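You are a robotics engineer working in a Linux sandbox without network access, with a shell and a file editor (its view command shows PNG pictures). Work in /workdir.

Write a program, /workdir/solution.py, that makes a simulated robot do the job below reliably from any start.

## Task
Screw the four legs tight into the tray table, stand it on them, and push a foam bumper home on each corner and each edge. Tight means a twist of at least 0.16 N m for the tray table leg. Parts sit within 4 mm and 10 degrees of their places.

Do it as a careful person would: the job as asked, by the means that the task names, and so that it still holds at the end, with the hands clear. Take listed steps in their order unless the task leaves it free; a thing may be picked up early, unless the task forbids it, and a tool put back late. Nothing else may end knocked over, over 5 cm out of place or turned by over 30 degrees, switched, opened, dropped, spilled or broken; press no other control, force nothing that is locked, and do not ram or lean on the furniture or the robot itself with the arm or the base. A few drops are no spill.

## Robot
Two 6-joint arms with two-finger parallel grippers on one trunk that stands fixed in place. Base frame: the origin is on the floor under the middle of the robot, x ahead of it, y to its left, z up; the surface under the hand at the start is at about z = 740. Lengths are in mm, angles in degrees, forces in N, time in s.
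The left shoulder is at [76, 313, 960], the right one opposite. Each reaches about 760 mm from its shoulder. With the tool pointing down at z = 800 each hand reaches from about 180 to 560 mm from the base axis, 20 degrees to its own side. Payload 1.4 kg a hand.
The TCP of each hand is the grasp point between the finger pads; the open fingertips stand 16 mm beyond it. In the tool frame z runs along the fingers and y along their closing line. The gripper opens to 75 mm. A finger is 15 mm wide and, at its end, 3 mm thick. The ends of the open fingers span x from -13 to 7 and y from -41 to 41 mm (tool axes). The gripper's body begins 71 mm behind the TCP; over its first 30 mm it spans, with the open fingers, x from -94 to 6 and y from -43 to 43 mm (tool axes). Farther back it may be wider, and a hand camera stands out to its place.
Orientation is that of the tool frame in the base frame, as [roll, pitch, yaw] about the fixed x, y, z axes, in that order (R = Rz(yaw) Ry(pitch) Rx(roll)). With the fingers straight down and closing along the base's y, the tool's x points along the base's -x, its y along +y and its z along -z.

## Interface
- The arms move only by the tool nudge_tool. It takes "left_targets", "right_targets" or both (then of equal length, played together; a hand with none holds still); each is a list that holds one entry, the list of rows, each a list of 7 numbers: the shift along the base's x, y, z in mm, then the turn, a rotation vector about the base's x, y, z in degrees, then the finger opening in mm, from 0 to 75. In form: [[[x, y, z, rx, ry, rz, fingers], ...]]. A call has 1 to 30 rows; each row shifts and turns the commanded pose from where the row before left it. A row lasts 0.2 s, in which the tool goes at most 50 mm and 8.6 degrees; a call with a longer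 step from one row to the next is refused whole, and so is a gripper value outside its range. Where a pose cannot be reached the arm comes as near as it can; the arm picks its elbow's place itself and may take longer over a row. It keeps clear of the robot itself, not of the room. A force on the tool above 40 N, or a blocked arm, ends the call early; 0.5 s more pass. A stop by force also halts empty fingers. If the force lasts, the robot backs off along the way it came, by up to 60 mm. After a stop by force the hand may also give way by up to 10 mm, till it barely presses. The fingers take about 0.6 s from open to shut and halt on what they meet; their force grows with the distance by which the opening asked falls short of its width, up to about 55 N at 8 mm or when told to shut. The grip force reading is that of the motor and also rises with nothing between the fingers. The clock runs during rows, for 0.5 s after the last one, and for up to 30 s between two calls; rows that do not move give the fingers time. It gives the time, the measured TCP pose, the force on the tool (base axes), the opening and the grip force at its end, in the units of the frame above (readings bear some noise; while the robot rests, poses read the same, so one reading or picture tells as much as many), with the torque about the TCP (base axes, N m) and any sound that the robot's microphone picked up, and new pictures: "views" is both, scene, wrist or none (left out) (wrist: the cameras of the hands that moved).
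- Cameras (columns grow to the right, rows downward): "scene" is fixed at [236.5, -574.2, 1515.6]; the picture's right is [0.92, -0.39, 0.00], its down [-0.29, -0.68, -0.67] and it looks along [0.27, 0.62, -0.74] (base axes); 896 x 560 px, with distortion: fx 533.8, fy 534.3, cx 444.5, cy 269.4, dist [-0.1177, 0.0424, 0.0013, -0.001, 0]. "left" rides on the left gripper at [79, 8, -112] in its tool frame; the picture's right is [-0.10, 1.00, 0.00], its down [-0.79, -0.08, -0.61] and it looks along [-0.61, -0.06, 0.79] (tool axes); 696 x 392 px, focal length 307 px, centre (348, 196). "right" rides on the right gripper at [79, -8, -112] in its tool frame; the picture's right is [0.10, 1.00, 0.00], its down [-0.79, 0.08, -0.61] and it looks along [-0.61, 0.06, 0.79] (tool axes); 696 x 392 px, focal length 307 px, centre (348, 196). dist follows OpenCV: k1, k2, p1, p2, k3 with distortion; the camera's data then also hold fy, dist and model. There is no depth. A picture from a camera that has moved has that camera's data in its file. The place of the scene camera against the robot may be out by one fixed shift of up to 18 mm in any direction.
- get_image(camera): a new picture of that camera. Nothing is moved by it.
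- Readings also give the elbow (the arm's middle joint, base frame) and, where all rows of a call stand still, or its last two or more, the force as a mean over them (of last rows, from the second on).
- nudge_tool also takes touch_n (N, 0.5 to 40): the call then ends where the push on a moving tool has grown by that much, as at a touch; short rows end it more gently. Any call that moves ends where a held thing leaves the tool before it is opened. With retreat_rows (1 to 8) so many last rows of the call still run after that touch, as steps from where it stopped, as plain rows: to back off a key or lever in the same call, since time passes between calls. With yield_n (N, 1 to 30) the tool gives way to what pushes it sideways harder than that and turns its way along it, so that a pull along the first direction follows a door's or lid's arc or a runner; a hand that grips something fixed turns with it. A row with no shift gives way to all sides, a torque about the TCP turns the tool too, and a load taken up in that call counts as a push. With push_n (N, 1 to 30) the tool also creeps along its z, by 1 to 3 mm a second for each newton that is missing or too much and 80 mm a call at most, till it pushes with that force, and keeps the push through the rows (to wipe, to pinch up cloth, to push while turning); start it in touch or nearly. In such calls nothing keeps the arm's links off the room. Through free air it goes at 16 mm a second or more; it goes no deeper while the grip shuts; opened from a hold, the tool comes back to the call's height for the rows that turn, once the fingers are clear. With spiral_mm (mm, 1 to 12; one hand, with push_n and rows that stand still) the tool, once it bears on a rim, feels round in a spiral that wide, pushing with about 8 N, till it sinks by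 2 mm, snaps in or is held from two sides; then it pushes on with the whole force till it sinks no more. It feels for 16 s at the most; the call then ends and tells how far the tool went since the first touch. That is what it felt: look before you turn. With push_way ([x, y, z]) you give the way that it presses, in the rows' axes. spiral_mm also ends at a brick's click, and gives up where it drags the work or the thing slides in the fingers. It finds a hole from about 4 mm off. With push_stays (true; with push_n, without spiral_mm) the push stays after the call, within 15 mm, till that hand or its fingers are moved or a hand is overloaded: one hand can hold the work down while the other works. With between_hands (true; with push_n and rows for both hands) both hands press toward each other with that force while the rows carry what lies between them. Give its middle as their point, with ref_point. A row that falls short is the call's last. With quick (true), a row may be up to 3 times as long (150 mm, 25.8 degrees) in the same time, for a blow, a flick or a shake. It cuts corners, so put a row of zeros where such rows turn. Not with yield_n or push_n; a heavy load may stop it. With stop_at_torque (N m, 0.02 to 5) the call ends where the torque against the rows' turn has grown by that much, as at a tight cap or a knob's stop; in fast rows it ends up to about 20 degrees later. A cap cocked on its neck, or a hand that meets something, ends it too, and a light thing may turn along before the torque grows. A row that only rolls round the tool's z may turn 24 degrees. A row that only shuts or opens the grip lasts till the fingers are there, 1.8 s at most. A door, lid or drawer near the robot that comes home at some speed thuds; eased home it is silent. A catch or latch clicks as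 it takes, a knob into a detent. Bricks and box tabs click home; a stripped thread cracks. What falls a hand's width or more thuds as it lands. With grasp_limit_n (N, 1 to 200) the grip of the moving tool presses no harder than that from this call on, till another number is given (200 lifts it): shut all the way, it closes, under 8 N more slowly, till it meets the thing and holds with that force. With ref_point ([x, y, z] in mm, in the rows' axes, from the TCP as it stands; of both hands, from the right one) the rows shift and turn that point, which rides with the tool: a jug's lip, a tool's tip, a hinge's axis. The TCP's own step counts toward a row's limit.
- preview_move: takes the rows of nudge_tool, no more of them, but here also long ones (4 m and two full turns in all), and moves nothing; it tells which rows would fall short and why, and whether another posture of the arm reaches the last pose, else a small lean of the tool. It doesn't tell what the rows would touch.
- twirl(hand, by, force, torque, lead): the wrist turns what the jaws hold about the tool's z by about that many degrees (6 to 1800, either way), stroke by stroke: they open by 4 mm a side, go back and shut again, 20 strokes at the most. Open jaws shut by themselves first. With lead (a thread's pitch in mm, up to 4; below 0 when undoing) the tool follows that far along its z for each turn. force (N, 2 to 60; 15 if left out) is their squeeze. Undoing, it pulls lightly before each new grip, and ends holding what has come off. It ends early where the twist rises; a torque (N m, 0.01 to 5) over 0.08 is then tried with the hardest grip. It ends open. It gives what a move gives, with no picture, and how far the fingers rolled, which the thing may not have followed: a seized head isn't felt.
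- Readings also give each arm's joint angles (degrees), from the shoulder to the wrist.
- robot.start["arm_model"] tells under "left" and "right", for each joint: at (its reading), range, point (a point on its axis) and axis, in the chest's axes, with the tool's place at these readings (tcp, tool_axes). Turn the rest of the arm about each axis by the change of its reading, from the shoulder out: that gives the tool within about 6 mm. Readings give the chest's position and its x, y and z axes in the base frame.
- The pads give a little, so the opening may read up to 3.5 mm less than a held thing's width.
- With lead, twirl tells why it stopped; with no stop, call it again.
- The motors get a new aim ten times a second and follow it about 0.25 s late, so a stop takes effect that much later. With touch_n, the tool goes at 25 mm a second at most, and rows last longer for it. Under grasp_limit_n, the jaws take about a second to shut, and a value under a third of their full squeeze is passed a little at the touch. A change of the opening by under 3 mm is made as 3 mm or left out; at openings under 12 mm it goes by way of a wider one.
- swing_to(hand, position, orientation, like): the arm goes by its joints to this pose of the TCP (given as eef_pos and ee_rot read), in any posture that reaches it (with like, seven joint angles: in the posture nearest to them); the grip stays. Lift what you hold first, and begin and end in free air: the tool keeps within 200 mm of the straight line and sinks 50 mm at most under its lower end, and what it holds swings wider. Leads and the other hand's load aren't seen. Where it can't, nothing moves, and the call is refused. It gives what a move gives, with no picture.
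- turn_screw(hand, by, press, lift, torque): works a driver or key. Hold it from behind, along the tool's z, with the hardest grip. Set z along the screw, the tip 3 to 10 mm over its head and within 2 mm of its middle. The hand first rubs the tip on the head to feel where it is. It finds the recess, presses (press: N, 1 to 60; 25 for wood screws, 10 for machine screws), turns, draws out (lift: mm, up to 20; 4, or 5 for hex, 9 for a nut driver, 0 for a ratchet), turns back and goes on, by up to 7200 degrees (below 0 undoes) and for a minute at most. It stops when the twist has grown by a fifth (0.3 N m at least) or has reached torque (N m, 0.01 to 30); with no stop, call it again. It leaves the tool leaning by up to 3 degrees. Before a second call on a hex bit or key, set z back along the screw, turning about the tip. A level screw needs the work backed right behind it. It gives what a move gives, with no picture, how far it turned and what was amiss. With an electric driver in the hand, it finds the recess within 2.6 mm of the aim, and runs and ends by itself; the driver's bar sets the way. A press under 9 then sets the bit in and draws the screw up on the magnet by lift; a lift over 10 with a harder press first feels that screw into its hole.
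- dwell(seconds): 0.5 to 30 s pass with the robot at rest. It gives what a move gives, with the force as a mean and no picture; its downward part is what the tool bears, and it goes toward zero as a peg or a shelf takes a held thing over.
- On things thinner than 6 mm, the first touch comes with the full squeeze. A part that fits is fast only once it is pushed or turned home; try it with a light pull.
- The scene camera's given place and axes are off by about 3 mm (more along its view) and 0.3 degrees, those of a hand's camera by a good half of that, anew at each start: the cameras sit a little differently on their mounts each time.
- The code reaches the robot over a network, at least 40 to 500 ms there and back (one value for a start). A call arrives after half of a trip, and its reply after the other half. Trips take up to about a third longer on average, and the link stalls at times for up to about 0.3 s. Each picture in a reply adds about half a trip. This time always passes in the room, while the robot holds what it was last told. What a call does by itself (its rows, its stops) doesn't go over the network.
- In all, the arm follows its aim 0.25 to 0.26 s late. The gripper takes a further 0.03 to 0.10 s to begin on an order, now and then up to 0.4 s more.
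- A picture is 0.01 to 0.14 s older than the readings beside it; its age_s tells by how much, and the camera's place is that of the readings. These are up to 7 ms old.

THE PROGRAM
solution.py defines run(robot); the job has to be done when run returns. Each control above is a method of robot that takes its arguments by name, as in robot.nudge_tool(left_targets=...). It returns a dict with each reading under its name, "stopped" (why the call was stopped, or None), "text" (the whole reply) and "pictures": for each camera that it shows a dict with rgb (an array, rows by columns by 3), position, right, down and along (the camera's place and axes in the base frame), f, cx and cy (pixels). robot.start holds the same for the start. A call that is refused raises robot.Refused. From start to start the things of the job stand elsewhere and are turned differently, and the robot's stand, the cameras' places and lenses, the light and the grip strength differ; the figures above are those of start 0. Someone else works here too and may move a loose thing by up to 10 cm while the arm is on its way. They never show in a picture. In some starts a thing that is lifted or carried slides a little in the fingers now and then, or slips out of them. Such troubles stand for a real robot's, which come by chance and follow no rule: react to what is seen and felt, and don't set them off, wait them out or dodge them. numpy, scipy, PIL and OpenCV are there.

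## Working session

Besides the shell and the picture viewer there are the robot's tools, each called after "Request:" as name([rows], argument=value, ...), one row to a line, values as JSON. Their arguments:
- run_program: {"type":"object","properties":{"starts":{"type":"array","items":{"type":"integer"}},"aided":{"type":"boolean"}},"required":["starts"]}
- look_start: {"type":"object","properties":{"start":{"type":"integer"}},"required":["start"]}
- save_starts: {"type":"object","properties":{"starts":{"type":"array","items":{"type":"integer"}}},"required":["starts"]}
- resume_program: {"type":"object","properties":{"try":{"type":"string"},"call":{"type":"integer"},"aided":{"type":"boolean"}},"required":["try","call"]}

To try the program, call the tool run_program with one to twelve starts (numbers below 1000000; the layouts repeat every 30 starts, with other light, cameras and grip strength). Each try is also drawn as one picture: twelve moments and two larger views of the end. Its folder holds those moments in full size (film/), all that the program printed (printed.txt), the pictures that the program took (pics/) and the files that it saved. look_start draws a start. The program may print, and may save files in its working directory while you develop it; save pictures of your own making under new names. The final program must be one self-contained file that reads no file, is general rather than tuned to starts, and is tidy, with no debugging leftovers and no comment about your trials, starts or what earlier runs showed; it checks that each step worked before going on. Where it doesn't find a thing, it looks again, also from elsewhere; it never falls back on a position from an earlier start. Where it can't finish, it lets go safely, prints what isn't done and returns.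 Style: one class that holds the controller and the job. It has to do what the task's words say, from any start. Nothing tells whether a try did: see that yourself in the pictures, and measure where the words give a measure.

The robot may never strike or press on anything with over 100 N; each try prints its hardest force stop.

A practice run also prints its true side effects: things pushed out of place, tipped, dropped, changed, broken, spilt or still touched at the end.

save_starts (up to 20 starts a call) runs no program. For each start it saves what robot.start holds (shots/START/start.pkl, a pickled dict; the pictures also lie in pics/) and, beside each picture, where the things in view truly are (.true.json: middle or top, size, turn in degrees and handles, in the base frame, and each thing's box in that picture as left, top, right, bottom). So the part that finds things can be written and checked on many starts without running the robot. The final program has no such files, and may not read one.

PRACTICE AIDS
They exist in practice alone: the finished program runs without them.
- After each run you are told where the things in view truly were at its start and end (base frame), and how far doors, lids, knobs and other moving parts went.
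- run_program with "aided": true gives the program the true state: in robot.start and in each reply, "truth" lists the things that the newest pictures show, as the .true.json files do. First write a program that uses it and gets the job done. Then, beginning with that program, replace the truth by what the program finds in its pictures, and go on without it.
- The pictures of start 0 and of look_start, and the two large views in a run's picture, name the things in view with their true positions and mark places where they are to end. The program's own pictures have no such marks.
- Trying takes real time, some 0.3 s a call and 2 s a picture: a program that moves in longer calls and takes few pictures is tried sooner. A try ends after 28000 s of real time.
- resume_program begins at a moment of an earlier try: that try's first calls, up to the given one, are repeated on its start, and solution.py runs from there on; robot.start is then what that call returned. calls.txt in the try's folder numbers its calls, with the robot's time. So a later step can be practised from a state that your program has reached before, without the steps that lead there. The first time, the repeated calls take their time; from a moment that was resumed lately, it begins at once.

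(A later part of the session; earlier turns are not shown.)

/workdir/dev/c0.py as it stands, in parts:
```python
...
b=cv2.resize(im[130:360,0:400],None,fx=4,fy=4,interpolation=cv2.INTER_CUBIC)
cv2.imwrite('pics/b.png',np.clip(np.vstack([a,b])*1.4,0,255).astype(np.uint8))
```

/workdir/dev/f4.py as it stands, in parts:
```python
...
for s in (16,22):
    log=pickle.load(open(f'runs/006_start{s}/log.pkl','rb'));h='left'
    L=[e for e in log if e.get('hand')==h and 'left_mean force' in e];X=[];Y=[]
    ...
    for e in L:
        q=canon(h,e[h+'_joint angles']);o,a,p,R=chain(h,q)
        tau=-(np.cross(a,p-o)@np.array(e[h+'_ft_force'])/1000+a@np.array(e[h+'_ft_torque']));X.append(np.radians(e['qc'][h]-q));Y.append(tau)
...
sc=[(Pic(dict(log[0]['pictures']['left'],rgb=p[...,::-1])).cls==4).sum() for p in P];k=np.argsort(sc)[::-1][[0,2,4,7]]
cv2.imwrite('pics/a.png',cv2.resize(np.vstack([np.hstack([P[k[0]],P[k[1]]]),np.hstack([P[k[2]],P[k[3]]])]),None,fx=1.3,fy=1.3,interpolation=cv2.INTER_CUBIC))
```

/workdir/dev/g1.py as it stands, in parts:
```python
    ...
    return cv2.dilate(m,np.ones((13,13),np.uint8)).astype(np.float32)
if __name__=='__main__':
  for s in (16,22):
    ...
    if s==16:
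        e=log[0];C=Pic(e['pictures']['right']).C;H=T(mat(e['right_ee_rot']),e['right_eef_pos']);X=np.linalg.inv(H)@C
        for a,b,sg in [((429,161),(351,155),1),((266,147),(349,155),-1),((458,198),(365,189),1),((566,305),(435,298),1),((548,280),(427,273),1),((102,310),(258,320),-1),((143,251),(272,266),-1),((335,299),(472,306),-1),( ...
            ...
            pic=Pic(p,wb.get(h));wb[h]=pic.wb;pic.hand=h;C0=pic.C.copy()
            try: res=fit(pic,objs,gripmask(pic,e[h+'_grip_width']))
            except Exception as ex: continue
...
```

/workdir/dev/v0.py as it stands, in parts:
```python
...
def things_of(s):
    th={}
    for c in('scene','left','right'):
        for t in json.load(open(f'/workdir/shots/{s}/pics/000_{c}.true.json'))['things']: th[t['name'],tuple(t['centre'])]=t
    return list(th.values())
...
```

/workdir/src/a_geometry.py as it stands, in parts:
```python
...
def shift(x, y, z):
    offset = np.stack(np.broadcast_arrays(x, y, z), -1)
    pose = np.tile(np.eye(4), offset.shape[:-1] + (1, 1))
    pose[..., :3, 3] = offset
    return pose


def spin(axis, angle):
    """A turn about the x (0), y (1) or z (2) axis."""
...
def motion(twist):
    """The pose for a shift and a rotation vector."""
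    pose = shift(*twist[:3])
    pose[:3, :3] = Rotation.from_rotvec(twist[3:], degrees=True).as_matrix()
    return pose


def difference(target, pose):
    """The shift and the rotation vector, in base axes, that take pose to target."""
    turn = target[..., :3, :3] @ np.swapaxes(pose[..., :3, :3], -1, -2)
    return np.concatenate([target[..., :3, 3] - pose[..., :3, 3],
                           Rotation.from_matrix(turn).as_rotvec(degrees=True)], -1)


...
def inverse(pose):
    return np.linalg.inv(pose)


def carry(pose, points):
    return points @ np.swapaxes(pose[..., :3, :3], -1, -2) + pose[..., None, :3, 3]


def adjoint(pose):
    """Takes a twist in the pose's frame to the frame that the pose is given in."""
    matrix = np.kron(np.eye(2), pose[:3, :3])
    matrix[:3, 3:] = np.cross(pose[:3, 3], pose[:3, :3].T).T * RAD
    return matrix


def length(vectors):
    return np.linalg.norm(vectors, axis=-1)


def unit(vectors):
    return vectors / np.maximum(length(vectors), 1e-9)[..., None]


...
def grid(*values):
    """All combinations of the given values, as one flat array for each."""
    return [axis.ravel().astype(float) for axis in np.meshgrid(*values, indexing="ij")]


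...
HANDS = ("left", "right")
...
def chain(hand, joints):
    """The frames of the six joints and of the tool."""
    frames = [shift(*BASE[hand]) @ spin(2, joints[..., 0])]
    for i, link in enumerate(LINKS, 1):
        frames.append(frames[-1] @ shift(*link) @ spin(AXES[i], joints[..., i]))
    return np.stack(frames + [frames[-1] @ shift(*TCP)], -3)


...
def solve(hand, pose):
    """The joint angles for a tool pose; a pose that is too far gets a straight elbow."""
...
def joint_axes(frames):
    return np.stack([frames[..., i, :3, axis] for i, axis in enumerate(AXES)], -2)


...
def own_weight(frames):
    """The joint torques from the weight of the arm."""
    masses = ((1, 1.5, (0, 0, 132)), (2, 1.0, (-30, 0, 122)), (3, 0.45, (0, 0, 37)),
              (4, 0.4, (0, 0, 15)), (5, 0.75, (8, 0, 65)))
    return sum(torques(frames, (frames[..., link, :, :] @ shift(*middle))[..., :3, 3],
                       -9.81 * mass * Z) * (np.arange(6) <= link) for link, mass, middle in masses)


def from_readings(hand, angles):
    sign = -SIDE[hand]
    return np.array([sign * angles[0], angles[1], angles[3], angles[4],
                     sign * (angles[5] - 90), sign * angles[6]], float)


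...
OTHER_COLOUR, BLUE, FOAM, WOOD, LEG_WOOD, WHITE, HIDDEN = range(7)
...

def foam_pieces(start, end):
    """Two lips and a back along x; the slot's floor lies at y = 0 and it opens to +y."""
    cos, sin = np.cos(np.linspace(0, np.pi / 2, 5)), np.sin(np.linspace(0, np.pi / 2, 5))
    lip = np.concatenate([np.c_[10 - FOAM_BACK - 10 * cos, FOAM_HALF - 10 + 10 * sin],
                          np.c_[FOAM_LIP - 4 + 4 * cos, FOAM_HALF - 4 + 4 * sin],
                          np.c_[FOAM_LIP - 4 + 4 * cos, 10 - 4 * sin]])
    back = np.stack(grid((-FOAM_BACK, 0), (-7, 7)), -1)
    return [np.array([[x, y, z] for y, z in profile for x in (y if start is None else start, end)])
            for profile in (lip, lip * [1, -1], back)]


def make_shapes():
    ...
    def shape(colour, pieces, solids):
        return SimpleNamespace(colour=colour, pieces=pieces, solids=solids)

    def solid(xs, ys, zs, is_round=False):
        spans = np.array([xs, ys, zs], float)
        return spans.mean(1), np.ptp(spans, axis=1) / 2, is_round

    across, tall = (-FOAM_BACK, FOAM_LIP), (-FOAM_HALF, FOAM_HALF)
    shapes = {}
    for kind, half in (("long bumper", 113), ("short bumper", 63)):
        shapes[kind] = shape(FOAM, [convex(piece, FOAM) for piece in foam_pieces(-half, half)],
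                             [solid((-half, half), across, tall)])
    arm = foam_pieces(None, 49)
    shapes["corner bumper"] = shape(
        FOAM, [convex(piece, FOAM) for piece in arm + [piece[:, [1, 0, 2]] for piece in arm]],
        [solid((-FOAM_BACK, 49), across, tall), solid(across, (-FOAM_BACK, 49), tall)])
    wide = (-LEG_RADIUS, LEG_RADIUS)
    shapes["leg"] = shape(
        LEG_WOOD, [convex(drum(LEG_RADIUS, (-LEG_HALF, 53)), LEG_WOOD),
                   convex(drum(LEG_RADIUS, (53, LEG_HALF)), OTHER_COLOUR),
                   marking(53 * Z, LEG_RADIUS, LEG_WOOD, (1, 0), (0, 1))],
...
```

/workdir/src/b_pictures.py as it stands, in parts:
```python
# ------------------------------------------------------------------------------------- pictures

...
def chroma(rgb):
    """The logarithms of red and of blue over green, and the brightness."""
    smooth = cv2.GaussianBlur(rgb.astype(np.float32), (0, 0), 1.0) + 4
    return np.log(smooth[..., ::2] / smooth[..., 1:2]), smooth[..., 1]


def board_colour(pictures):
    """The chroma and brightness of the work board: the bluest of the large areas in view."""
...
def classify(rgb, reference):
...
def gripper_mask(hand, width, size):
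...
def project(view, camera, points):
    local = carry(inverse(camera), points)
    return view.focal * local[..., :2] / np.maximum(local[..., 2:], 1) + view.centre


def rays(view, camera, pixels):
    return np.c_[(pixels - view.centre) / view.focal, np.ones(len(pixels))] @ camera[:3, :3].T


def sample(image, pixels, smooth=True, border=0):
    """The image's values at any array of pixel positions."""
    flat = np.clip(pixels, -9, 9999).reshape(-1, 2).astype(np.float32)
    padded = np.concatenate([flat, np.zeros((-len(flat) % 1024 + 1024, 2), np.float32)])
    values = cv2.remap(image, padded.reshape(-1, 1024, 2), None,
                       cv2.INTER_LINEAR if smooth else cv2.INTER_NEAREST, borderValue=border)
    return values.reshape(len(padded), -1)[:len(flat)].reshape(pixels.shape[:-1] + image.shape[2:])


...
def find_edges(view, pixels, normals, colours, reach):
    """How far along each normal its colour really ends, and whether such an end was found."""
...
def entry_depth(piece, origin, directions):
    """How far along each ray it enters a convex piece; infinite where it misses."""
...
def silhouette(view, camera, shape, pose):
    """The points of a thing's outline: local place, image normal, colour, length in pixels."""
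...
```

```bash
cd /workdir; cat > src/d_estimate.py <<'E'
class Assembler:
    """The estimate of the scene, the control of the arms, and the job."""

    def __init__(self, robot):
        self.robot = robot
        self.arms, self.things = {}, {}
        self.cov = np.diag(np.tile(ERROR_SPREAD, 2) ** 2)
        for i, hand in enumerate(HANDS):
            start, picture = robot.start, robot.start["pictures"][hand]
            grip, camera = shift(*start[hand + "_eef_pos"]), shift(*picture["position"])
            grip[:3, :3] = Rotation.from_euler("xyz", start[hand + "_ee_rot"], True).as_matrix()
            camera[:3, :3] = Rotation.from_matrix(np.transpose(
                [picture["right"], picture["down"], picture["along"]])).as_matrix()
            joints = from_readings(hand, start[hand + "_joint angles"])
            self.arms[hand] = SimpleNamespace(
                errors=ERROR_MEAN.copy(), block=slice(36 * i, 36 * i + 36),
                lens=inverse(grip) @ camera, reference=None, joints=joints, lag=np.zeros(6),
                command=joints, aim=joints, load=np.zeros(6), way=np.zeros(6), bias=np.zeros(6),
                friction=FRICTION.copy(), opening=75.0, width=start[hand + "_grip_width"],
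                held=None, placed=None)

    # ------------------------------------------------------------------------------- the estimate

    def joint_error(self, hand, joints, lag):
        errors = self.arms[hand].errors
        return (errors[ZERO] + errors[DRIFT] + errors[SAG] * own_weight(chain(hand, joints))
                + errors[PLAY] * np.clip(lag / (0.8 * FRICTION), -1, 1) - FLEX * lag)

    def footing(self, hand):
        return shift(*BASE[hand]) @ motion(self.arms[hand].errors[FOOT]) @ shift(*-BASE[hand])

    def frames(self, hand, joints, lag=0.0):
        """Where the links truly are at these readings."""
        return self.footing(hand) @ chain(hand, joints + self.joint_error(hand, joints, lag))

    def joints_for(self, hand, poses, lag=0.0):
        """The readings at which the tool truly has these poses."""
        true = solve(hand, inverse(self.footing(hand)) @ poses)
        return true - self.joint_error(hand, true - self.arms[hand].errors[ZERO], lag)

    def arm_now(self, hand):
        arm = self.arms[hand]
        if arm.placed is None:
            frames = self.frames(hand, arm.joints, arm.lag)
            axes = joint_axes(frames)
            screws = np.c_[np.cross(frames[:6, :3, 3], axes) * RAD, axes].T
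            arm.placed = frames, np.hstack([
                screws, screws * own_weight(chain(hand, arm.joints)),
                screws * np.clip(arm.lag / (0.8 * FRICTION), -1, 1), screws,
                adjoint(shift(*BASE[hand])), np.zeros((6, 6))])
        return arm.placed

    def place(self, name):
        """The pose of a hand or a thing in the base frame."""
        if name is None:
            return np.eye(4)
        if name in HANDS:
            return self.arm_now(name)[0][6]
        return self.place(self.things[name].parent) @ self.things[name].pose

    def twist(self, name):
        """How a hand or a thing moves with each number of the filter's state."""
        if name in self.things:
            matrix = self.twist(self.things[name].parent)
            matrix[:, self.things[name].block] += adjoint(self.place(name))
            return matrix
        matrix = np.zeros((6, len(self.cov)))
        if name in HANDS:
            matrix[:, self.arms[name].block] = self.arm_now(name)[1]
        return matrix

    def camera(self, hand):
        arm = self.arms[hand]
        return self.place(hand) @ arm.lens @ motion(arm.errors[MOUNT])

    def set_joints(self, hand, joints, lag):
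        """Takes new readings; the further the arm has moved, the less of its drift is known."""
        arm = self.arms[hand]
        kept = np.exp(-np.abs(joints - arm.joints).max() / 30 - 0.02)
        index = np.arange(len(self.cov))[arm.block][DRIFT]
        self.cov[index] *= kept
        self.cov[:, index] *= kept
        self.cov[index, index] += (1 - kept ** 2) * ERROR_SPREAD[DRIFT] ** 2
        arm.errors[DRIFT] *= kept
        arm.joints, arm.lag, arm.placed = joints, lag, None

    def correct(self, step):
        for arm in self.arms.values():
            arm.errors, arm.placed = arm.errors + step[arm.block], None
        for thing in self.things.values():
            thing.pose = thing.pose @ motion(step[thing.block])

    def observe(self, rows, residuals, spread):
        """A measurement that is linear in the filter's state."""
        noise = np.diag(np.broadcast_to(spread, len(rows)) ** 2)
        gain = self.cov @ rows.T @ np.linalg.inv(rows @ self.cov @ rows.T + noise)
        self.cov = self.cov - gain @ rows @ self.cov
        self.correct(gain @ residuals)

    def snapshot(self):
        return (self.cov.copy(), {hand: arm.errors.copy() for hand, arm in self.arms.items()},
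                {name: SimpleNamespace(**vars(thing)) for name, thing in self.things.items()})

    def restore(self, snapshot):
        self.cov = snapshot[0].copy()
        for hand, arm in self.arms.items():
            arm.errors, arm.placed = snapshot[1][hand].copy(), None
        self.things = {name: SimpleNamespace(**vars(thing)) for name, thing in snapshot[2].items()}

    def put(self, name, pose, spread):
        """Takes a thing to be at this pose, whatever was believed before."""
        if name not in self.things:
            size = len(self.cov)
            self.cov = np.pad(self.cov, (0, 6))
            self.things[name] = SimpleNamespace(kind=name.rstrip(" 1234"), seat=None,
                                                block=slice(size, size + 6))
        thing = self.things[name]
        thing.pose, thing.parent, thing.lost = pose, None, False
        self.cov[thing.block] = self.cov[:, thing.block] = 0
        self.loosen(name, spread)

    def loosen(self, name, spread, frame=None):
        """Allows for a thing having moved: along and about the axes of a frame or of the base."""
        pose, index = self.place(name), self.things[name].block
        mixing = adjoint(inverse(pose) @ (shift(*pose[:3, 3]) if frame is None else frame)) * spread
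        self.cov[index, index] += mixing @ mixing.T

    def attach(self, name, parent):
        """From now on the thing moves with this hand or thing, or stays where it is."""
        thing, pose = self.things[name], self.place(name)
        change = np.eye(len(self.cov))
        change[thing.block] += adjoint(inverse(pose)) @ (self.twist(thing.parent) - self.twist(parent))
        self.cov = change @ self.cov @ change.T
        thing.pose, thing.parent = inverse(self.place(parent)) @ pose, parent

    def constrain(self, name, parent, frame, twist, spread):
        """The thing lies by this twist, in the frame's axes, from where it is believed to be."""
        known = np.isfinite(spread)
        rows = adjoint(inverse(frame)) @ (self.twist(name) - self.twist(parent))
        self.observe(rows[known], np.asarray(twist)[known], np.asarray(spread)[known])

    # ------------------------------------------------------------------------------------ seeing

    def view_of(self, hand, picture):
        arm = self.arms[hand]
        rgb = picture["rgb"].astype(np.float32)
        if arm.reference is None:
            arm.reference = board_colour([rgb])
        colours = classify(rgb, arm.reference)
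        colours[gripper_mask(hand, arm.width, colours.shape)] = HIDDEN
        shades = np.dstack([rgb[..., 0] - rgb[..., 1], rgb[..., 2] - rgb[..., 1], 0.35 * rgb[..., 1]])
        return SimpleNamespace(hand=hand, joints=arm.joints, lag=arm.lag, colours=colours,
                               shades=shades, focal=picture["f"],
                               centre=np.array([picture["cx"], picture["cy"]]) - 0.5,
                               spheres=self.spheres_now(OTHER[hand]))

    def cast(self, view, pixels):
        """What each pixel should show: the thing's name and the colour."""
        camera = self.camera(view.hand)
        directions = rays(view, camera, pixels)
        depths = np.full(len(pixels), np.inf)
        names, colours = np.full(len(pixels), "", object), np.full(len(pixels), OTHER_COLOUR)
        for name, thing in self.things.items():
            eye = inverse(self.place(name)) @ camera
            local = rays(view, eye, pixels)
            for piece in SHAPES[thing.kind].pieces:
                if piece.planes is not None and not thing.lost:
                    depth = entry_depth(piece, eye[:3, 3], local)
                    nearer = depth < depths
                    depths[nearer], names[nearer], colours[nearer] = depth[nearer], name, piece.colour
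        offsets = view.spheres[:, :3] - camera[:3, 3]
        along = unit(directions) @ offsets.T
        covered = ((length(offsets) ** 2 - along ** 2 < (view.spheres[:, 3] + 6) ** 2) & (along > 0)
                   & (along < (depths * length(directions))[:, None])).any(1)
        names[covered], colours[covered] = "", HIDDEN
        return names, colours

    def outlines(self, view, names):
        """The parts of the things' outlines that nothing hides and that stand out in colour."""
        camera = self.camera(view.hand)
        whole = {name: silhouette(view, camera, SHAPES[self.things[name].kind], self.place(name))
                 for name in names}
        probes = [project(view, camera, carry(self.place(name), points))[:, None]
                  + normals[:, None] * np.array([[-1.5], [1.5], [4.0]])
                  for name, (points, normals, _) in whole.items()]
        if not probes:
            return {}
        shown, colours = (found.reshape(-1, 3) for found in
                          self.cast(view, np.concatenate(probes).reshape(-1, 2)))
        outlines, first = {}, 0
        for name, parts in whole.items():
            rows, colour = slice(first, first + len(parts[0])), SHAPES[self.things[name].kind].colour
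            first = rows.stop
            keep = ((shown[rows, 0] == name) & (colours[rows, 0] == colour)
                    & ~np.isin(colours[rows, 1:], (colour, HIDDEN)).any(1))
            if keep.sum() > 2:
                outlines[name] = [part[keep] for part in parts]
        return outlines

    def fit(self, view, names):
        """Updates the filter with these things' outlines; tells how well each was borne out."""
        arm, total, widest = self.arms[view.hand], np.zeros(len(self.cov)), np.inf
        for share in (1, 0.6, 0.35, 0.2, 0.1, 0, 0):
            if share and widest < 3.5:
                continue
            if widest > 5:
                outlines = self.outlines(view, names)
            camera, camera_twist = self.camera(view.hand), self.twist(view.hand)
            camera_twist[:, arm.block][:, MOUNT] = adjoint(camera)
            information, pull = np.zeros_like(self.cov), np.zeros_like(total)
            support, widest = {}, 0
            for name, (points, normals, spans) in outlines.items():
                world = carry(self.place(name), points)
                pixels, depth = project(view, camera, world), (world - camera[:3, 3]) @ camera[:3, 2]
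                slope = np.c_[view.focal * normals, -((pixels - view.centre) * normals).sum(1)]
                slope = slope @ camera[:3, :3].T / np.maximum(depth, 10)[:, None]
                rows = np.c_[slope, np.cross(world, slope) * RAD]
                relative = self.twist(name) - camera_twist
                spread = np.sqrt(np.abs((rows @ (relative @ self.cov @ relative.T) * rows).sum(1)))
                reach = 2.6 + share * np.minimum(2.5 * spread, 36)
                colours = np.full(len(points), SHAPES[self.things[name].kind].colour)
                distance, found = find_edges(view, pixels, normals, colours, reach)
                weights = (found * spans / (1 + spans.sum() / 400) / 12
                           / (0.12 + ((reach - 2.6) / 3) ** 2) / (1 + (3.5 * distance / reach) ** 2))
                information += relative.T @ (rows.T * weights @ rows) @ relative
                pull += relative.T @ (rows.T @ (weights * distance))
                support[name] = agreement(normals, spans, found & (np.abs(distance) < 1.6))
                widest = max(widest, reach.max())
            system = np.eye(len(total)) + self.cov @ information
            step = np.linalg.solve(system, self.cov @ (pull + information @ total)) - total
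            self.correct(step)
            total += step
        self.cov = np.linalg.solve(system, self.cov)
        self.cov = (self.cov + self.cov.T) / 2
        return support

E
cat >> src/b_pictures.py <<'E'
def agreement(normals, spans, matched):
    """An outline's length in pixels, its matched share, and that share in the worst direction."""
    angle = np.arange(8) * np.pi / 8
    weights = spans[:, None] * (normals @ [np.cos(angle), np.sin(angle)]) ** 2
    return SimpleNamespace(pixels=spans.sum(), share=spans @ matched / spans.sum(),
                           worst=((matched @ weights + 6) / (weights.sum(0) + 6)).min())


E
cat > src/c_clearance.py <<'E'
# ------------------------------------------------------------------------------------ clearance

# Spheres as (x, z, radius) in a finger's plane, and as (x, y, z, radius) in the frames of the links.
FINGER_SPHERES = np.array([
    [-2, 14, 1.6], [6, 14, 1.6], [-8, 5, 2], [6, 5, 2], [-13, -3, 2.3], [5.5, -3, 2.3],
    [-19, -12, 2.8], [-7, -12, 2.8], [5, -12, 2.8], [-29, -28, 6], [-13, -28, 6], [2, -28, 6],
    [-42, -50, 11], [-22, -50, 11], [-3, -50, 11], [-64, -64, 11], [-84, -68, 11]])
LINK_SPHERES = {
    1: [[0, 0, z, 48] for z in (70, 135, 200, 264)],
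    2: [[-60, 0, z, 40] for z in (20, 75, 130, 185, 240)],
    3: [[0, 0, 37, 38], [-35, 0, 70, 34], [0, 0, 74, 38]],
    6: [[x, y, -86, 17] for x in (-79, -44, -9) for y in (-28, 0, 28)]
    + [[-44, 0, -122, 34], [15, 0, -125, 16], [48, 0, -125, 16], [88, 0, -125, 30]]}


def arm_spheres(frames, opening):
    """The spheres, as rows of place and radius, that cover an arm; the fingers' come first."""
    x, z, radius = FINGER_SPHERES.T
    groups = [(6, np.c_[x, side * (opening / 2 + radius), z, radius]) for side in (-1, 1)]
    groups += [(link, np.array(spheres, float)) for link, spheres in LINK_SPHERES.items()]
    return np.concatenate([placed_spheres(frames[..., link, :, :], spheres)
                           for link, spheres in groups], -2)


def placed_spheres(pose, spheres):
    centres = carry(pose, spheres[:, :3])
    return np.concatenate([centres, np.broadcast_to(spheres[:, 3:], centres.shape[:-1] + (1,))], -1)


E
cat > src/e_motion.py <<'E'
    def spheres_now(self, hand):
        return arm_spheres(self.arm_now(hand)[0], self.arms[hand].width)

E
cat > dev/t1.py <<'E'
import sys,pickle,json,time,glob
src=''.join(open(f).read() for f in sorted(glob.glob('/workdir/src/[a-e]_*.py')))
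exec(src)
np.set_printoptions(precision=2,suppress=True,linewidth=170)
def things_of(s):
    th={}
    for c in('scene','left','right'):
        for t in json.load(open(f'/workdir/shots/{s}/pics/000_{c}.true.json'))['things']: th[t['name'],tuple(t['centre'])]=t
    return list(th.values())
def seed(a,things):
    n={}
    for t in things:
        c=np.array(t['centre']);k=t['name'];sp=[2,2,.3,.2,.2,2]
        def nm(k): n[k]=n.get(k,0)+1;return f'{k} {n[k]}'
        if 'board' in k: a.put('board',shift(c[0],c[1],746),[.5,.5,0,0,0,.05])
        elif 'top' in k: a.put('tray',shift(c[0],c[1],752)@spin(2,t['yaw']),sp)
        elif 'edge' in k: a.put(nm(k.replace(' edge','')),shift(*c+[0,-4,.3])@spin(2,t['yaw']),[2,2,1,2,.2,2])
        elif 'corner' in k: a.put(nm(k),shift(*c+[13,-12.8,.3])@spin(2,t['yaw']+45),[2,2,1,.3,.3,2])
        elif 'leg' in k:
            if t['tilt']<10: a.put(nm('leg'),shift(*c),[2,2,.3,.2,.2,0])
def overlay(a,view,rgb,sc=2):
    im=cv2.resize(np.clip(rgb[...,::-1]*1.2,0,255).astype(np.uint8),None,fx=sc,fy=sc,interpolation=cv2.INTER_CUBIC)
    cam=a.camera(view.hand)
    for name,(P,n,sp) in a.outlines(view,[k for k,t in a.things.items() if not t.lost]).items():
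        px=project(view,cam,carry(a.place(name),P));d,f=find_edges(view,px,n,np.full(len(P),SHAPES[a.things[name].kind].colour),np.full(len(P),2.6))
        for u,ok in zip(px,f&(np.abs(d)<1.6)): cv2.circle(im,(int((u[0]+.5)*sc),int((u[1]+.5)*sc)),1,(0,255,0) if ok else (0,0,255),-1)
    return im
if __name__=='__main__':
  for s in (16,22):
    log=pickle.load(open(f'runs/006_start{s}/log.pkl','rb'))
    a=Assembler(SimpleNamespace(start=log[0]));seed(a,things_of(s));errs=[];t0=time.time();ims=[]
    for i,e in enumerate(log):
        if 'qc' not in e: continue
        for h in HANDS:
            q=from_readings(h,e[h+'_joint angles'])
            if h==e.get('hand'): a.set_joints(h,q,e['qc'][h]-q);a.arms[h].width=e[h+'_grip_width']
        for h,p in e['pictures'].items():
            if h=='scene': continue
            v=a.view_of(h,p);H0=a.place(h);sup=a.fit(v,list(a.things));d=difference(a.place(h),H0);errs.append(d)
            if len(errs)%48<4 or len(errs)%12==0: print(h,d,{k[:4]+k[-1]:(int(x.pixels),round(float(x.share),2),round(float(x.worst),2)) for k,x in sup.items() if x.worst<.75})
            ims.append(overlay(a,v,p['rgb']))
    errs=np.array(errs);print('time/pic',(time.time()-t0)/len(errs),'innov',np.median(np.abs(errs),0)*1.48,np.percentile(np.abs(errs),90,0))
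    for h in HANDS: print(a.arms[h].errors.reshape(6,6))
    for k in a.things: print(k,a.place(k)[:3,3],Rotation.from_matrix(a.place(k)[:3,:3]).as_euler('xyz',True))
    cv2.imwrite(f'pics/a{s}.png',np.vstack([ims[8],ims[60]]))
E
timeout 500 python3 dev/t1.py
```

```text
left [-2.53 -2.02 -6.    2.58  4.65 -0.7 ] {}
left [ 3.13  5.62 -0.27  0.57  0.01  0.21] {'corn2': (502, 0.85, 0.73), 'corn4': (197, 0.6, 0.47)}
left [-1.46 -0.16  1.49 -0.02 -0.23  0.61] {'corn3': (281, 0.8, 0.67), 'corn4': (431, 0.85, 0.75)}
left [-0.46  0.15 -0.01  0.17  0.1  -0.17] {'trayy': (313, 0.57, 0.34)}
left [-0.13 -0.3  -0.33  0.01  0.    0.08] {'corn4': (51, 0.5, 0.27)}
left [ 0.15 -0.    0.04 -0.04  0.04 -0.3 ] {'corn1': (91, 0.47, 0.24)}
right [ 16.53 -11.1  -20.69  -6.83   5.8    1.04] {'trayy': (845, 0.6, 0.08), 'board': (675, 0.76, 0.21)}
right [-2.55 -3.81  5.72  0.45  0.65 -0.78] {'board': (595, 0.75, 0.16)}
right [-2.33 -3.69 -5.08 -0.21  0.55 -0.35] {}
right [ 1.54 -1.85  0.51 -0.05 -0.71  0.21] {}
right [-0.03 -0.03 -0.13 -0.17  0.07 -0.09] {}
right [ 0.17 -0.47  0.15 -0.19 -0.1  -0.06] {}
right [ 0.3   0.65 -0.22  0.14 -0.04  0.08] {'corn1': (179, 0.79, 0.74)}
time/pic 0.12268975694128807 innov [0.67 0.47 0.46 0.12 0.16 0.2 ] [1.53 1.03 1.11 0.2  0.31 0.33]
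[[-0.09  0.23  1.12  3.12 -2.98 -0.81]
 [ 0.    0.04 -0.06  0.91  0.81  0.04]
 [-0.13 -0.1  -0.01 -0.07 -0.15 -0.19]
 [-0.   -0.   -0.   -0.   -0.    0.  ]
 [16.04 -5.47 -2.14 -0.12 -1.01 -0.4 ]
 [-0.05 -1.55  2.19  0.12  0.21  0.15]]
[[-0.27  0.63  0.33  6.44 -1.6  -0.76]
 [ 0.    0.01  0.09  0.48  1.4  -0.02]
 [-0.17 -0.05  0.06  0.   -0.03 -0.11]
 [ 0.   -0.01 -0.01 -0.02 -0.02  0.03]
 [30.36 -1.97 -3.79 -0.14 -0.71 -0.24]
 [ 0.07 -0.52  0.98  0.02  0.17  0.08]]
tray [359.98 -89.81 752.78] [ -0.08  -0.02 -90.01]
corner bumper 1 [333.93 131.09 762.73] [-0.4   0.16 90.08]
corner bumper 2 [334.   230.74 762.67] [-0.45  0.13 90.07]
corner bumper 3 [244.15 131.08 762.45] [ 0.19  0.27 90.  ]
corner bumper 4 [244.15 230.75 762.64] [-0.07  0.38 89.98]
long bumper 1 [ 359.97 -314.63  762.71] [2.28 0.07 0.  ]
short bumper 1 [ 280.06 -440.03  761.91] [ 2.25  0.44 -0.26]
long bumper 2 [ 360.02 -376.8   762.35] [1.23 0.13 0.05]
short bumper 2 [ 440.11 -439.79  761.69] [ 1.82 -0.02  0.12]
board [359.72 -90.21 746.  ] [ 0.  0. -0.]
left [ 2.26 -2.44 -1.52 -0.05  6.32  0.13] {'leg 1': (117, 0.7, 0.64), 'corn4': (233, 0.8, 0.68), 'board': (557, 0.7, 0.59)}
left [-1.62  8.03 -4.26  0.65  0.75 -0.45] {'leg 1': (164, 0.67, 0.64), 'corn2': (164, 0.5, 0.32), 'corn3': (376, 0.79, 0.68), 'board': (529, 0.49, 0.1)}
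left [-1.52 -1.12  1.77  0.    0.05  0.44] {'leg 1': (257, 0.68, 0.65), 'board': (560, 0.65, 0.52)}
left [ 0.01  0.43  0.36  0.12 -0.06 -0.11] {'leg 1': (225, 0.65, 0.59), 'board': (622, 0.64, 0.55)}
left [-0.29  0.18 -0.18 -0.06  0.02  0.22] {'leg 1': (262, 0.5, 0.45), 'corn1': (421, 0.77, 0.7), 'corn2': (290, 0.78, 0.65), 'board': (581, 0.72, 0.67)}
left [-0.22 -0.44  0.09 -0.1   0.01  0.2 ] {}
right [-0.95  0.22 -4.83  2.17  2.59  1.59] {'leg 1': (8, 0.0, 0.42), 'corn4': (74, 0.83, 0.68)}
right [-0.29 -2.07 -2.36 -0.44 -0.13  0.61] {}
right [ 0.62  0.29  0.64  0.06 -0.3   0.13] {'leg 1': (174, 0.43, 0.35), 'board': (667, 0.81, 0.6)}
right [-1.28  0.76  0.37 -0.06  0.12  0.03] {}
right [-0.03  0.81  0.76 -0.   -0.02  0.19] {'leg 1': (295, 0.58, 0.52), 'board': (670, 0.69, 0.5)}
right [ 0.46 -0.05  0.21  0.1  -0.02 -0.24] {}
right [-0.61  0.   -0.3  -0.06  0.12 -0.2 ] {}
time/pic 0.12839657195070955 innov [0.41 0.47 0.53 0.14 0.14 0.21] [1.12 1.13 1.05 0.34 0.26 0.29]
[[-0.11 -0.38  0.72  5.28 -0.17 -0.42]
 [ 0.    0.04  0.02  0.69  1.1  -0.08]
 [-0.2  -0.1   0.03 -0.05 -0.06 -0.16]
 [-0.   -0.   -0.   -0.   -0.    0.  ]
 [25.3  -0.46 -4.35  0.49 -0.31 -0.16]
 [ 1.93 -0.79  1.43 -0.03  0.15 -0.02]]
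[[ 0.05  0.46  0.65  0.7  -1.83 -2.89]
 [ 0.    0.03  0.02  0.7   1.   -0.03]
 [-0.18  0.01  0.04 -0.02 -0.08 -0.16]
 [ 0.   -0.   -0.01 -0.02  0.01 -0.05]
 [ 6.51 -1.23 -0.93 -0.1  -1.14 -0.42]
 [-1.16 -0.6   2.18  0.16  0.12  0.17]]
tray [360.07   9.58 752.91] [ -0.14   0.02 -90.01]
leg 1 [446.09 214.57 811.72] [0.03 0.43 0.  ]
corner bumper 1 [334.12 230.55 762.61] [-0.58  0.14 90.17]
corner bumper 2 [334.09 330.34 762.62] [-0.58 -0.26 90.04]
corner bumper 3 [244.24 230.46 762.58] [-0.42 -0.06 89.85]
corner bumper 4 [244.37 330.31 762.52] [-0.34 -0.03 89.92]
long bumper 1 [ 359.95 -215.27  762.33] [2.44 0.02 0.02]
short bumper 1 [ 280.22 -340.01  762.3 ] [1.17 0.09 0.13]
long bumper 2 [ 359.96 -277.29  762.35] [ 0.26 -0.01 -0.02]
short bumper 2 [ 440.09 -339.97  762.03] [ 1.6   0.13 -0.02]
board [359.79   9.52 746.  ] [0. 0. 0.]
```

View /workdir/pics/a22.png

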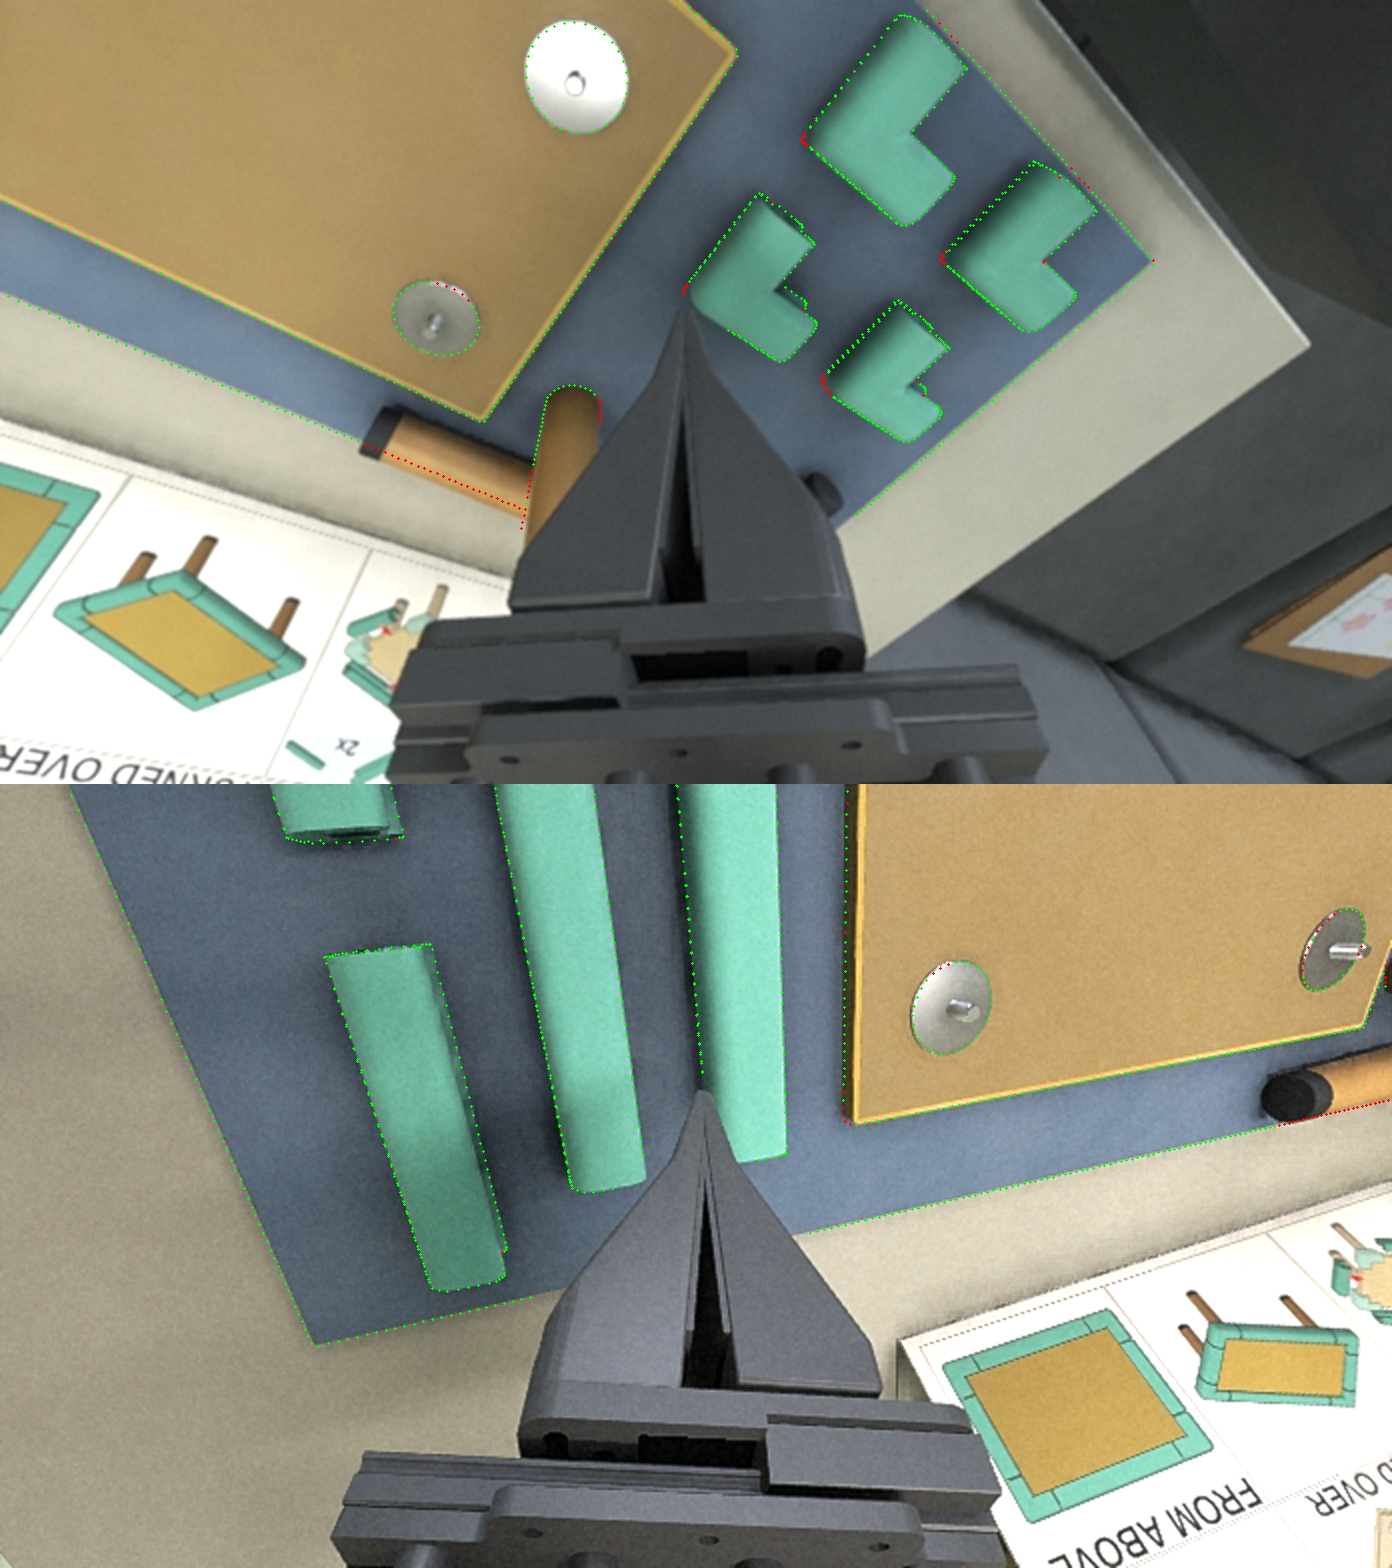

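```bash
cd /workdir; python3 - <<'E'
import re
s=open('src/a_geometry.py').read()
s=s.replace('''def foam_pieces(start, end):
    """Two lips and a back along x; the slot's floor lies at y = 0 and it opens to +y."""
''','''def foam_pieces(end, is_corner=False):
    """Two lips and a back along x; the slot's floor lies at y = 0 and it opens to +y."""
    def line(y, z):
        if not is_corner:
            return [(-end, y, z), (end, y, z)]
        if y >= 0:
            return [(y, y, z), (end, y, z)]
        return [(y * np.sin(a), y * np.cos(a), z) for a in (0, np.pi / 8, np.pi / 4)] + [(end, y, z)]

''').replace('''    return [np.array([[x, y, z] for y, z in profile for x in (y if start is None else start, end)])
            for profile in (lip, lip * [1, -1], back)]''','''    return [np.concatenate([line(y, z) for y, z in profile]) for profile in (lip, lip * [1, -1], back)]''').replace('foam_pieces(-half, half)','foam_pieces(half)').replace('foam_pieces(None, 49)','foam_pieces(49, True)')
open('src/a_geometry.py','w').write(s)
E
cat > dev/t2.py <<'E'
from t1 import *
def seedlegs(a,things):
    n=sum('leg' in k for k in a.things)
    for t in things:
        if 'leg' in t['name'] and t['tilt']>10:
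            n+=1;a.put(f'leg {n}',shift(*t['centre'])@spin(2,t['yaw'])@spin(0,t['tilt']),[1,1,1,1,1,1])
if __name__=='__main__':
  plot=np.full((900,1500,3),255,np.uint8);ims=[]
  for s in (16,22):
    log=pickle.load(open(f'runs/006_start{s}/log.pkl','rb'))
    a=Assembler(SimpleNamespace(start=log[0]));seed(a,things_of(s));seedlegs(a,things_of(s));k=0
    for i,e in enumerate(log):
        if 'qc' not in e: continue
        for h in HANDS:
            q=from_readings(h,e[h+'_joint angles'])
            if h==e.get('hand'): a.set_joints(h,q,e['qc'][h]-q);a.arms[h].width=e[h+'_grip_width']
        for h,p in e['pictures'].items():
            if h=='scene': continue
            v=a.view_of(h,p);sup=a.fit(v,list(a.things));k+=1
            if k%48<5: continue
            px=np.stack(grid(np.arange(2,696,4),np.arange(2,392,4)),-1);nm,col=a.cast(v,px)
            col=col.reshape(174,98);tint,g=chroma(p['rgb']);tint=(tint-a.arms[h].reference[0])[2::4,2::4].transpose(1,0,2);g=g[2::4,2::4].T/a.arms[h].reference[1];hid=v.colours[2::4,2::4].T==HIDDEN
            for c,bgr in((WOOD,(0,160,200)),(FOAM,(0,160,0)),(BLUE,(200,0,0)),(LEG_WOOD,(0,0,200))):
                m=ndimage.binary_erosion(col==c,np.ones((3,3)))&~hid
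                for (x,y),z in list(zip(tint[m],g[m]))[::(1 if c==LEG_WOOD else 7)]:
                    plot[int(np.clip(100-y*600,0,899)),int(np.clip(350+x*600,0,799))]=bgr
                    if c in(WOOD,LEG_WOOD): plot[int(np.clip(800-z*300,0,899)),int(np.clip(1100+(x+.55*y)*1200,800,1499))]=bgr
            if k%48 in(9,20): ims.append(cv2.resize(overlay(a,v,p['rgb']),None,fx=.5,fy=.5,interpolation=cv2.INTER_AREA))
    print([a.arms[h].reference for h in HANDS])
  for x in np.arange(-.5,.8,.1): cv2.line(plot,(int(350+x*600),0),(int(350+x*600),20),(0,0,0));cv2.putText(plot,f'{x:.1f}',(int(335+x*600),35),0,.4,(0,0,0))
  for y in np.arange(-1.2,.2,.1): cv2.putText(plot,f'{y:.1f}',(0,int(104-y*600)),0,.4,(0,0,0))
  for x in np.arange(-.2,.35,.05): cv2.putText(plot,f'{x:.2f}',(int(1085+x*1200),35),0,.4,(0,0,0))
  cv2.imwrite('pics/a.png',plot);cv2.imwrite('pics/b.png',np.vstack([np.hstack(ims[i:i+2]) for i in(0,2,4,6)]))
E
cd /workdir; PYTHONPATH=dev timeout 500 python3 dev/t2.py
```

```text
Traceback (most recent call last):
  File "/workdir/dev/t2.py", line 1, in <module>
    from t1 import *
  File "/workdir/dev/t1.py", line 3, in <module>
    exec(src)
    ~~~~^^^^^
  File "<string>", line 9, in <module>
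ModuleNotFoundError: No module named 'cv2'
```

View /workdir/pics/a.png

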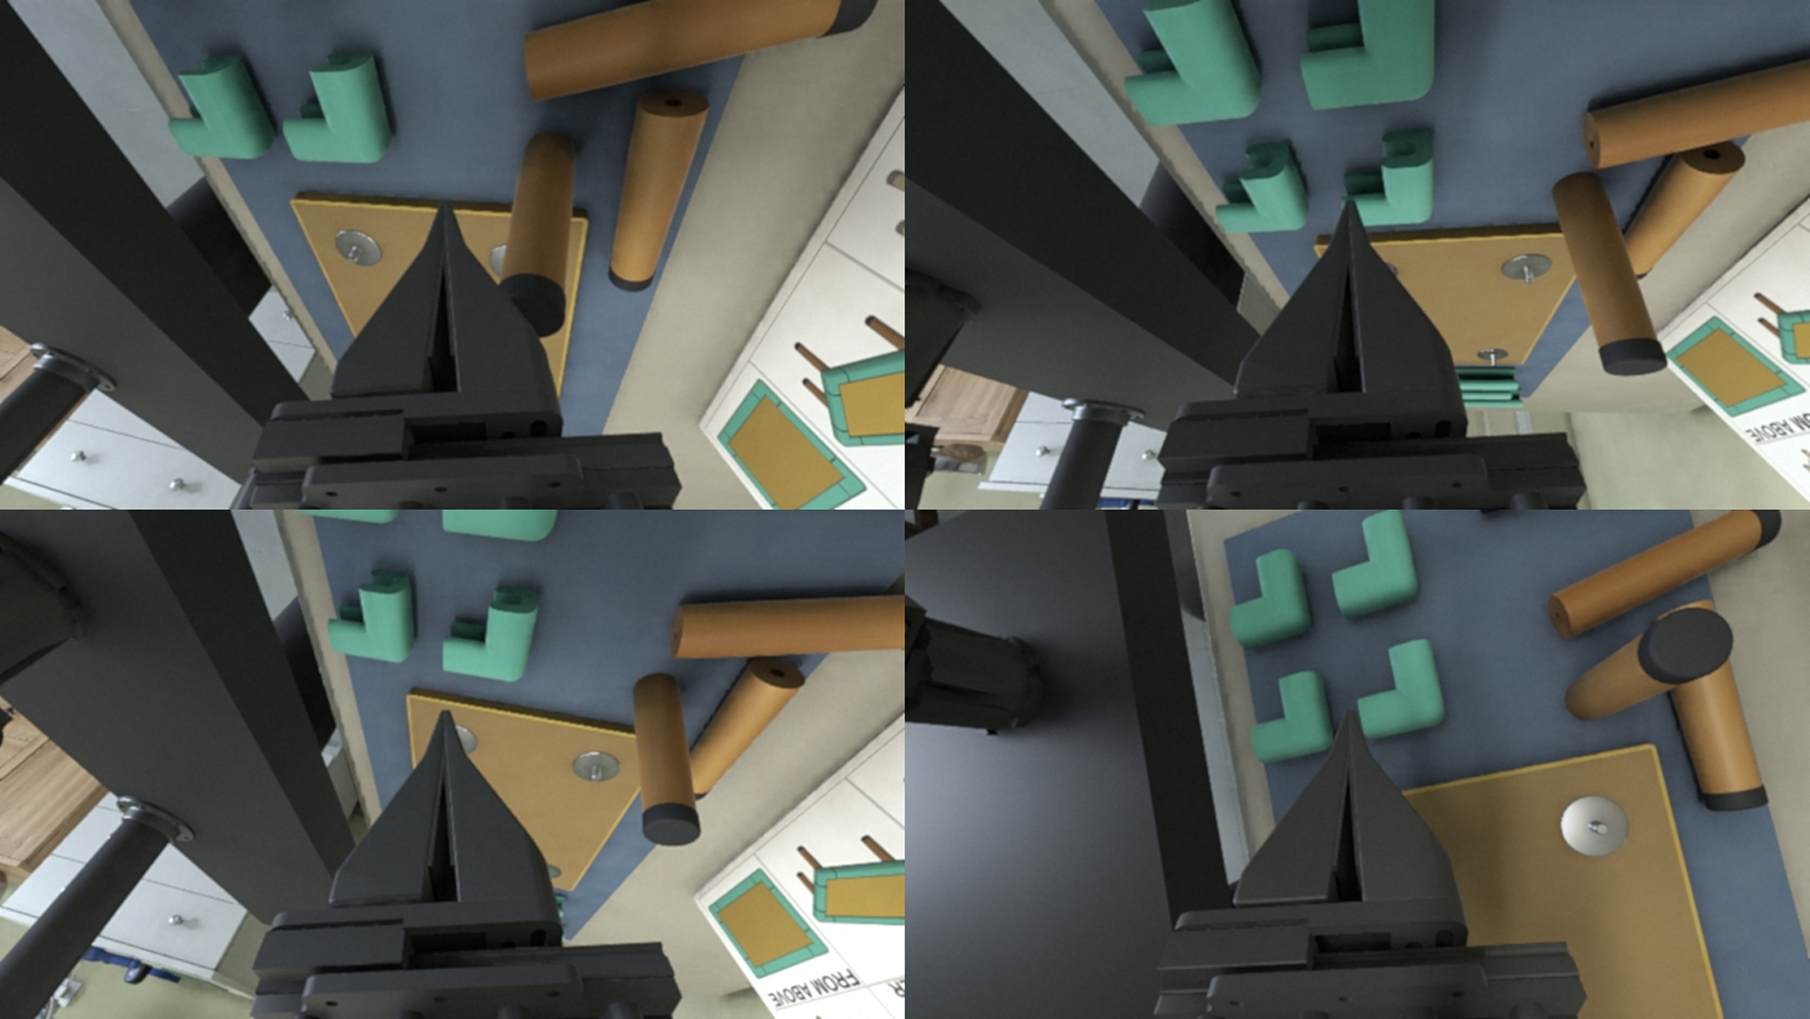

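```bash
cd /workdir; timeout 500 python3 dev/t2.py; python3 -c "
import cv2;im=cv2.imread('pics/a.png');cv2.imwrite('pics/a.png',cv2.resize(im,None,fx=.75,fy=.75,interpolation=cv2.INTER_AREA))"
```

```text
[(array([-0.09,  0.06]), np.float32(93.168106)), (array([-0.11,  0.09]), np.float32(83.8957))]
[(array([-0.15,  0.12]), np.float32(79.44294)), (array([-0.12,  0.12]), np.float32(92.5076))]
```

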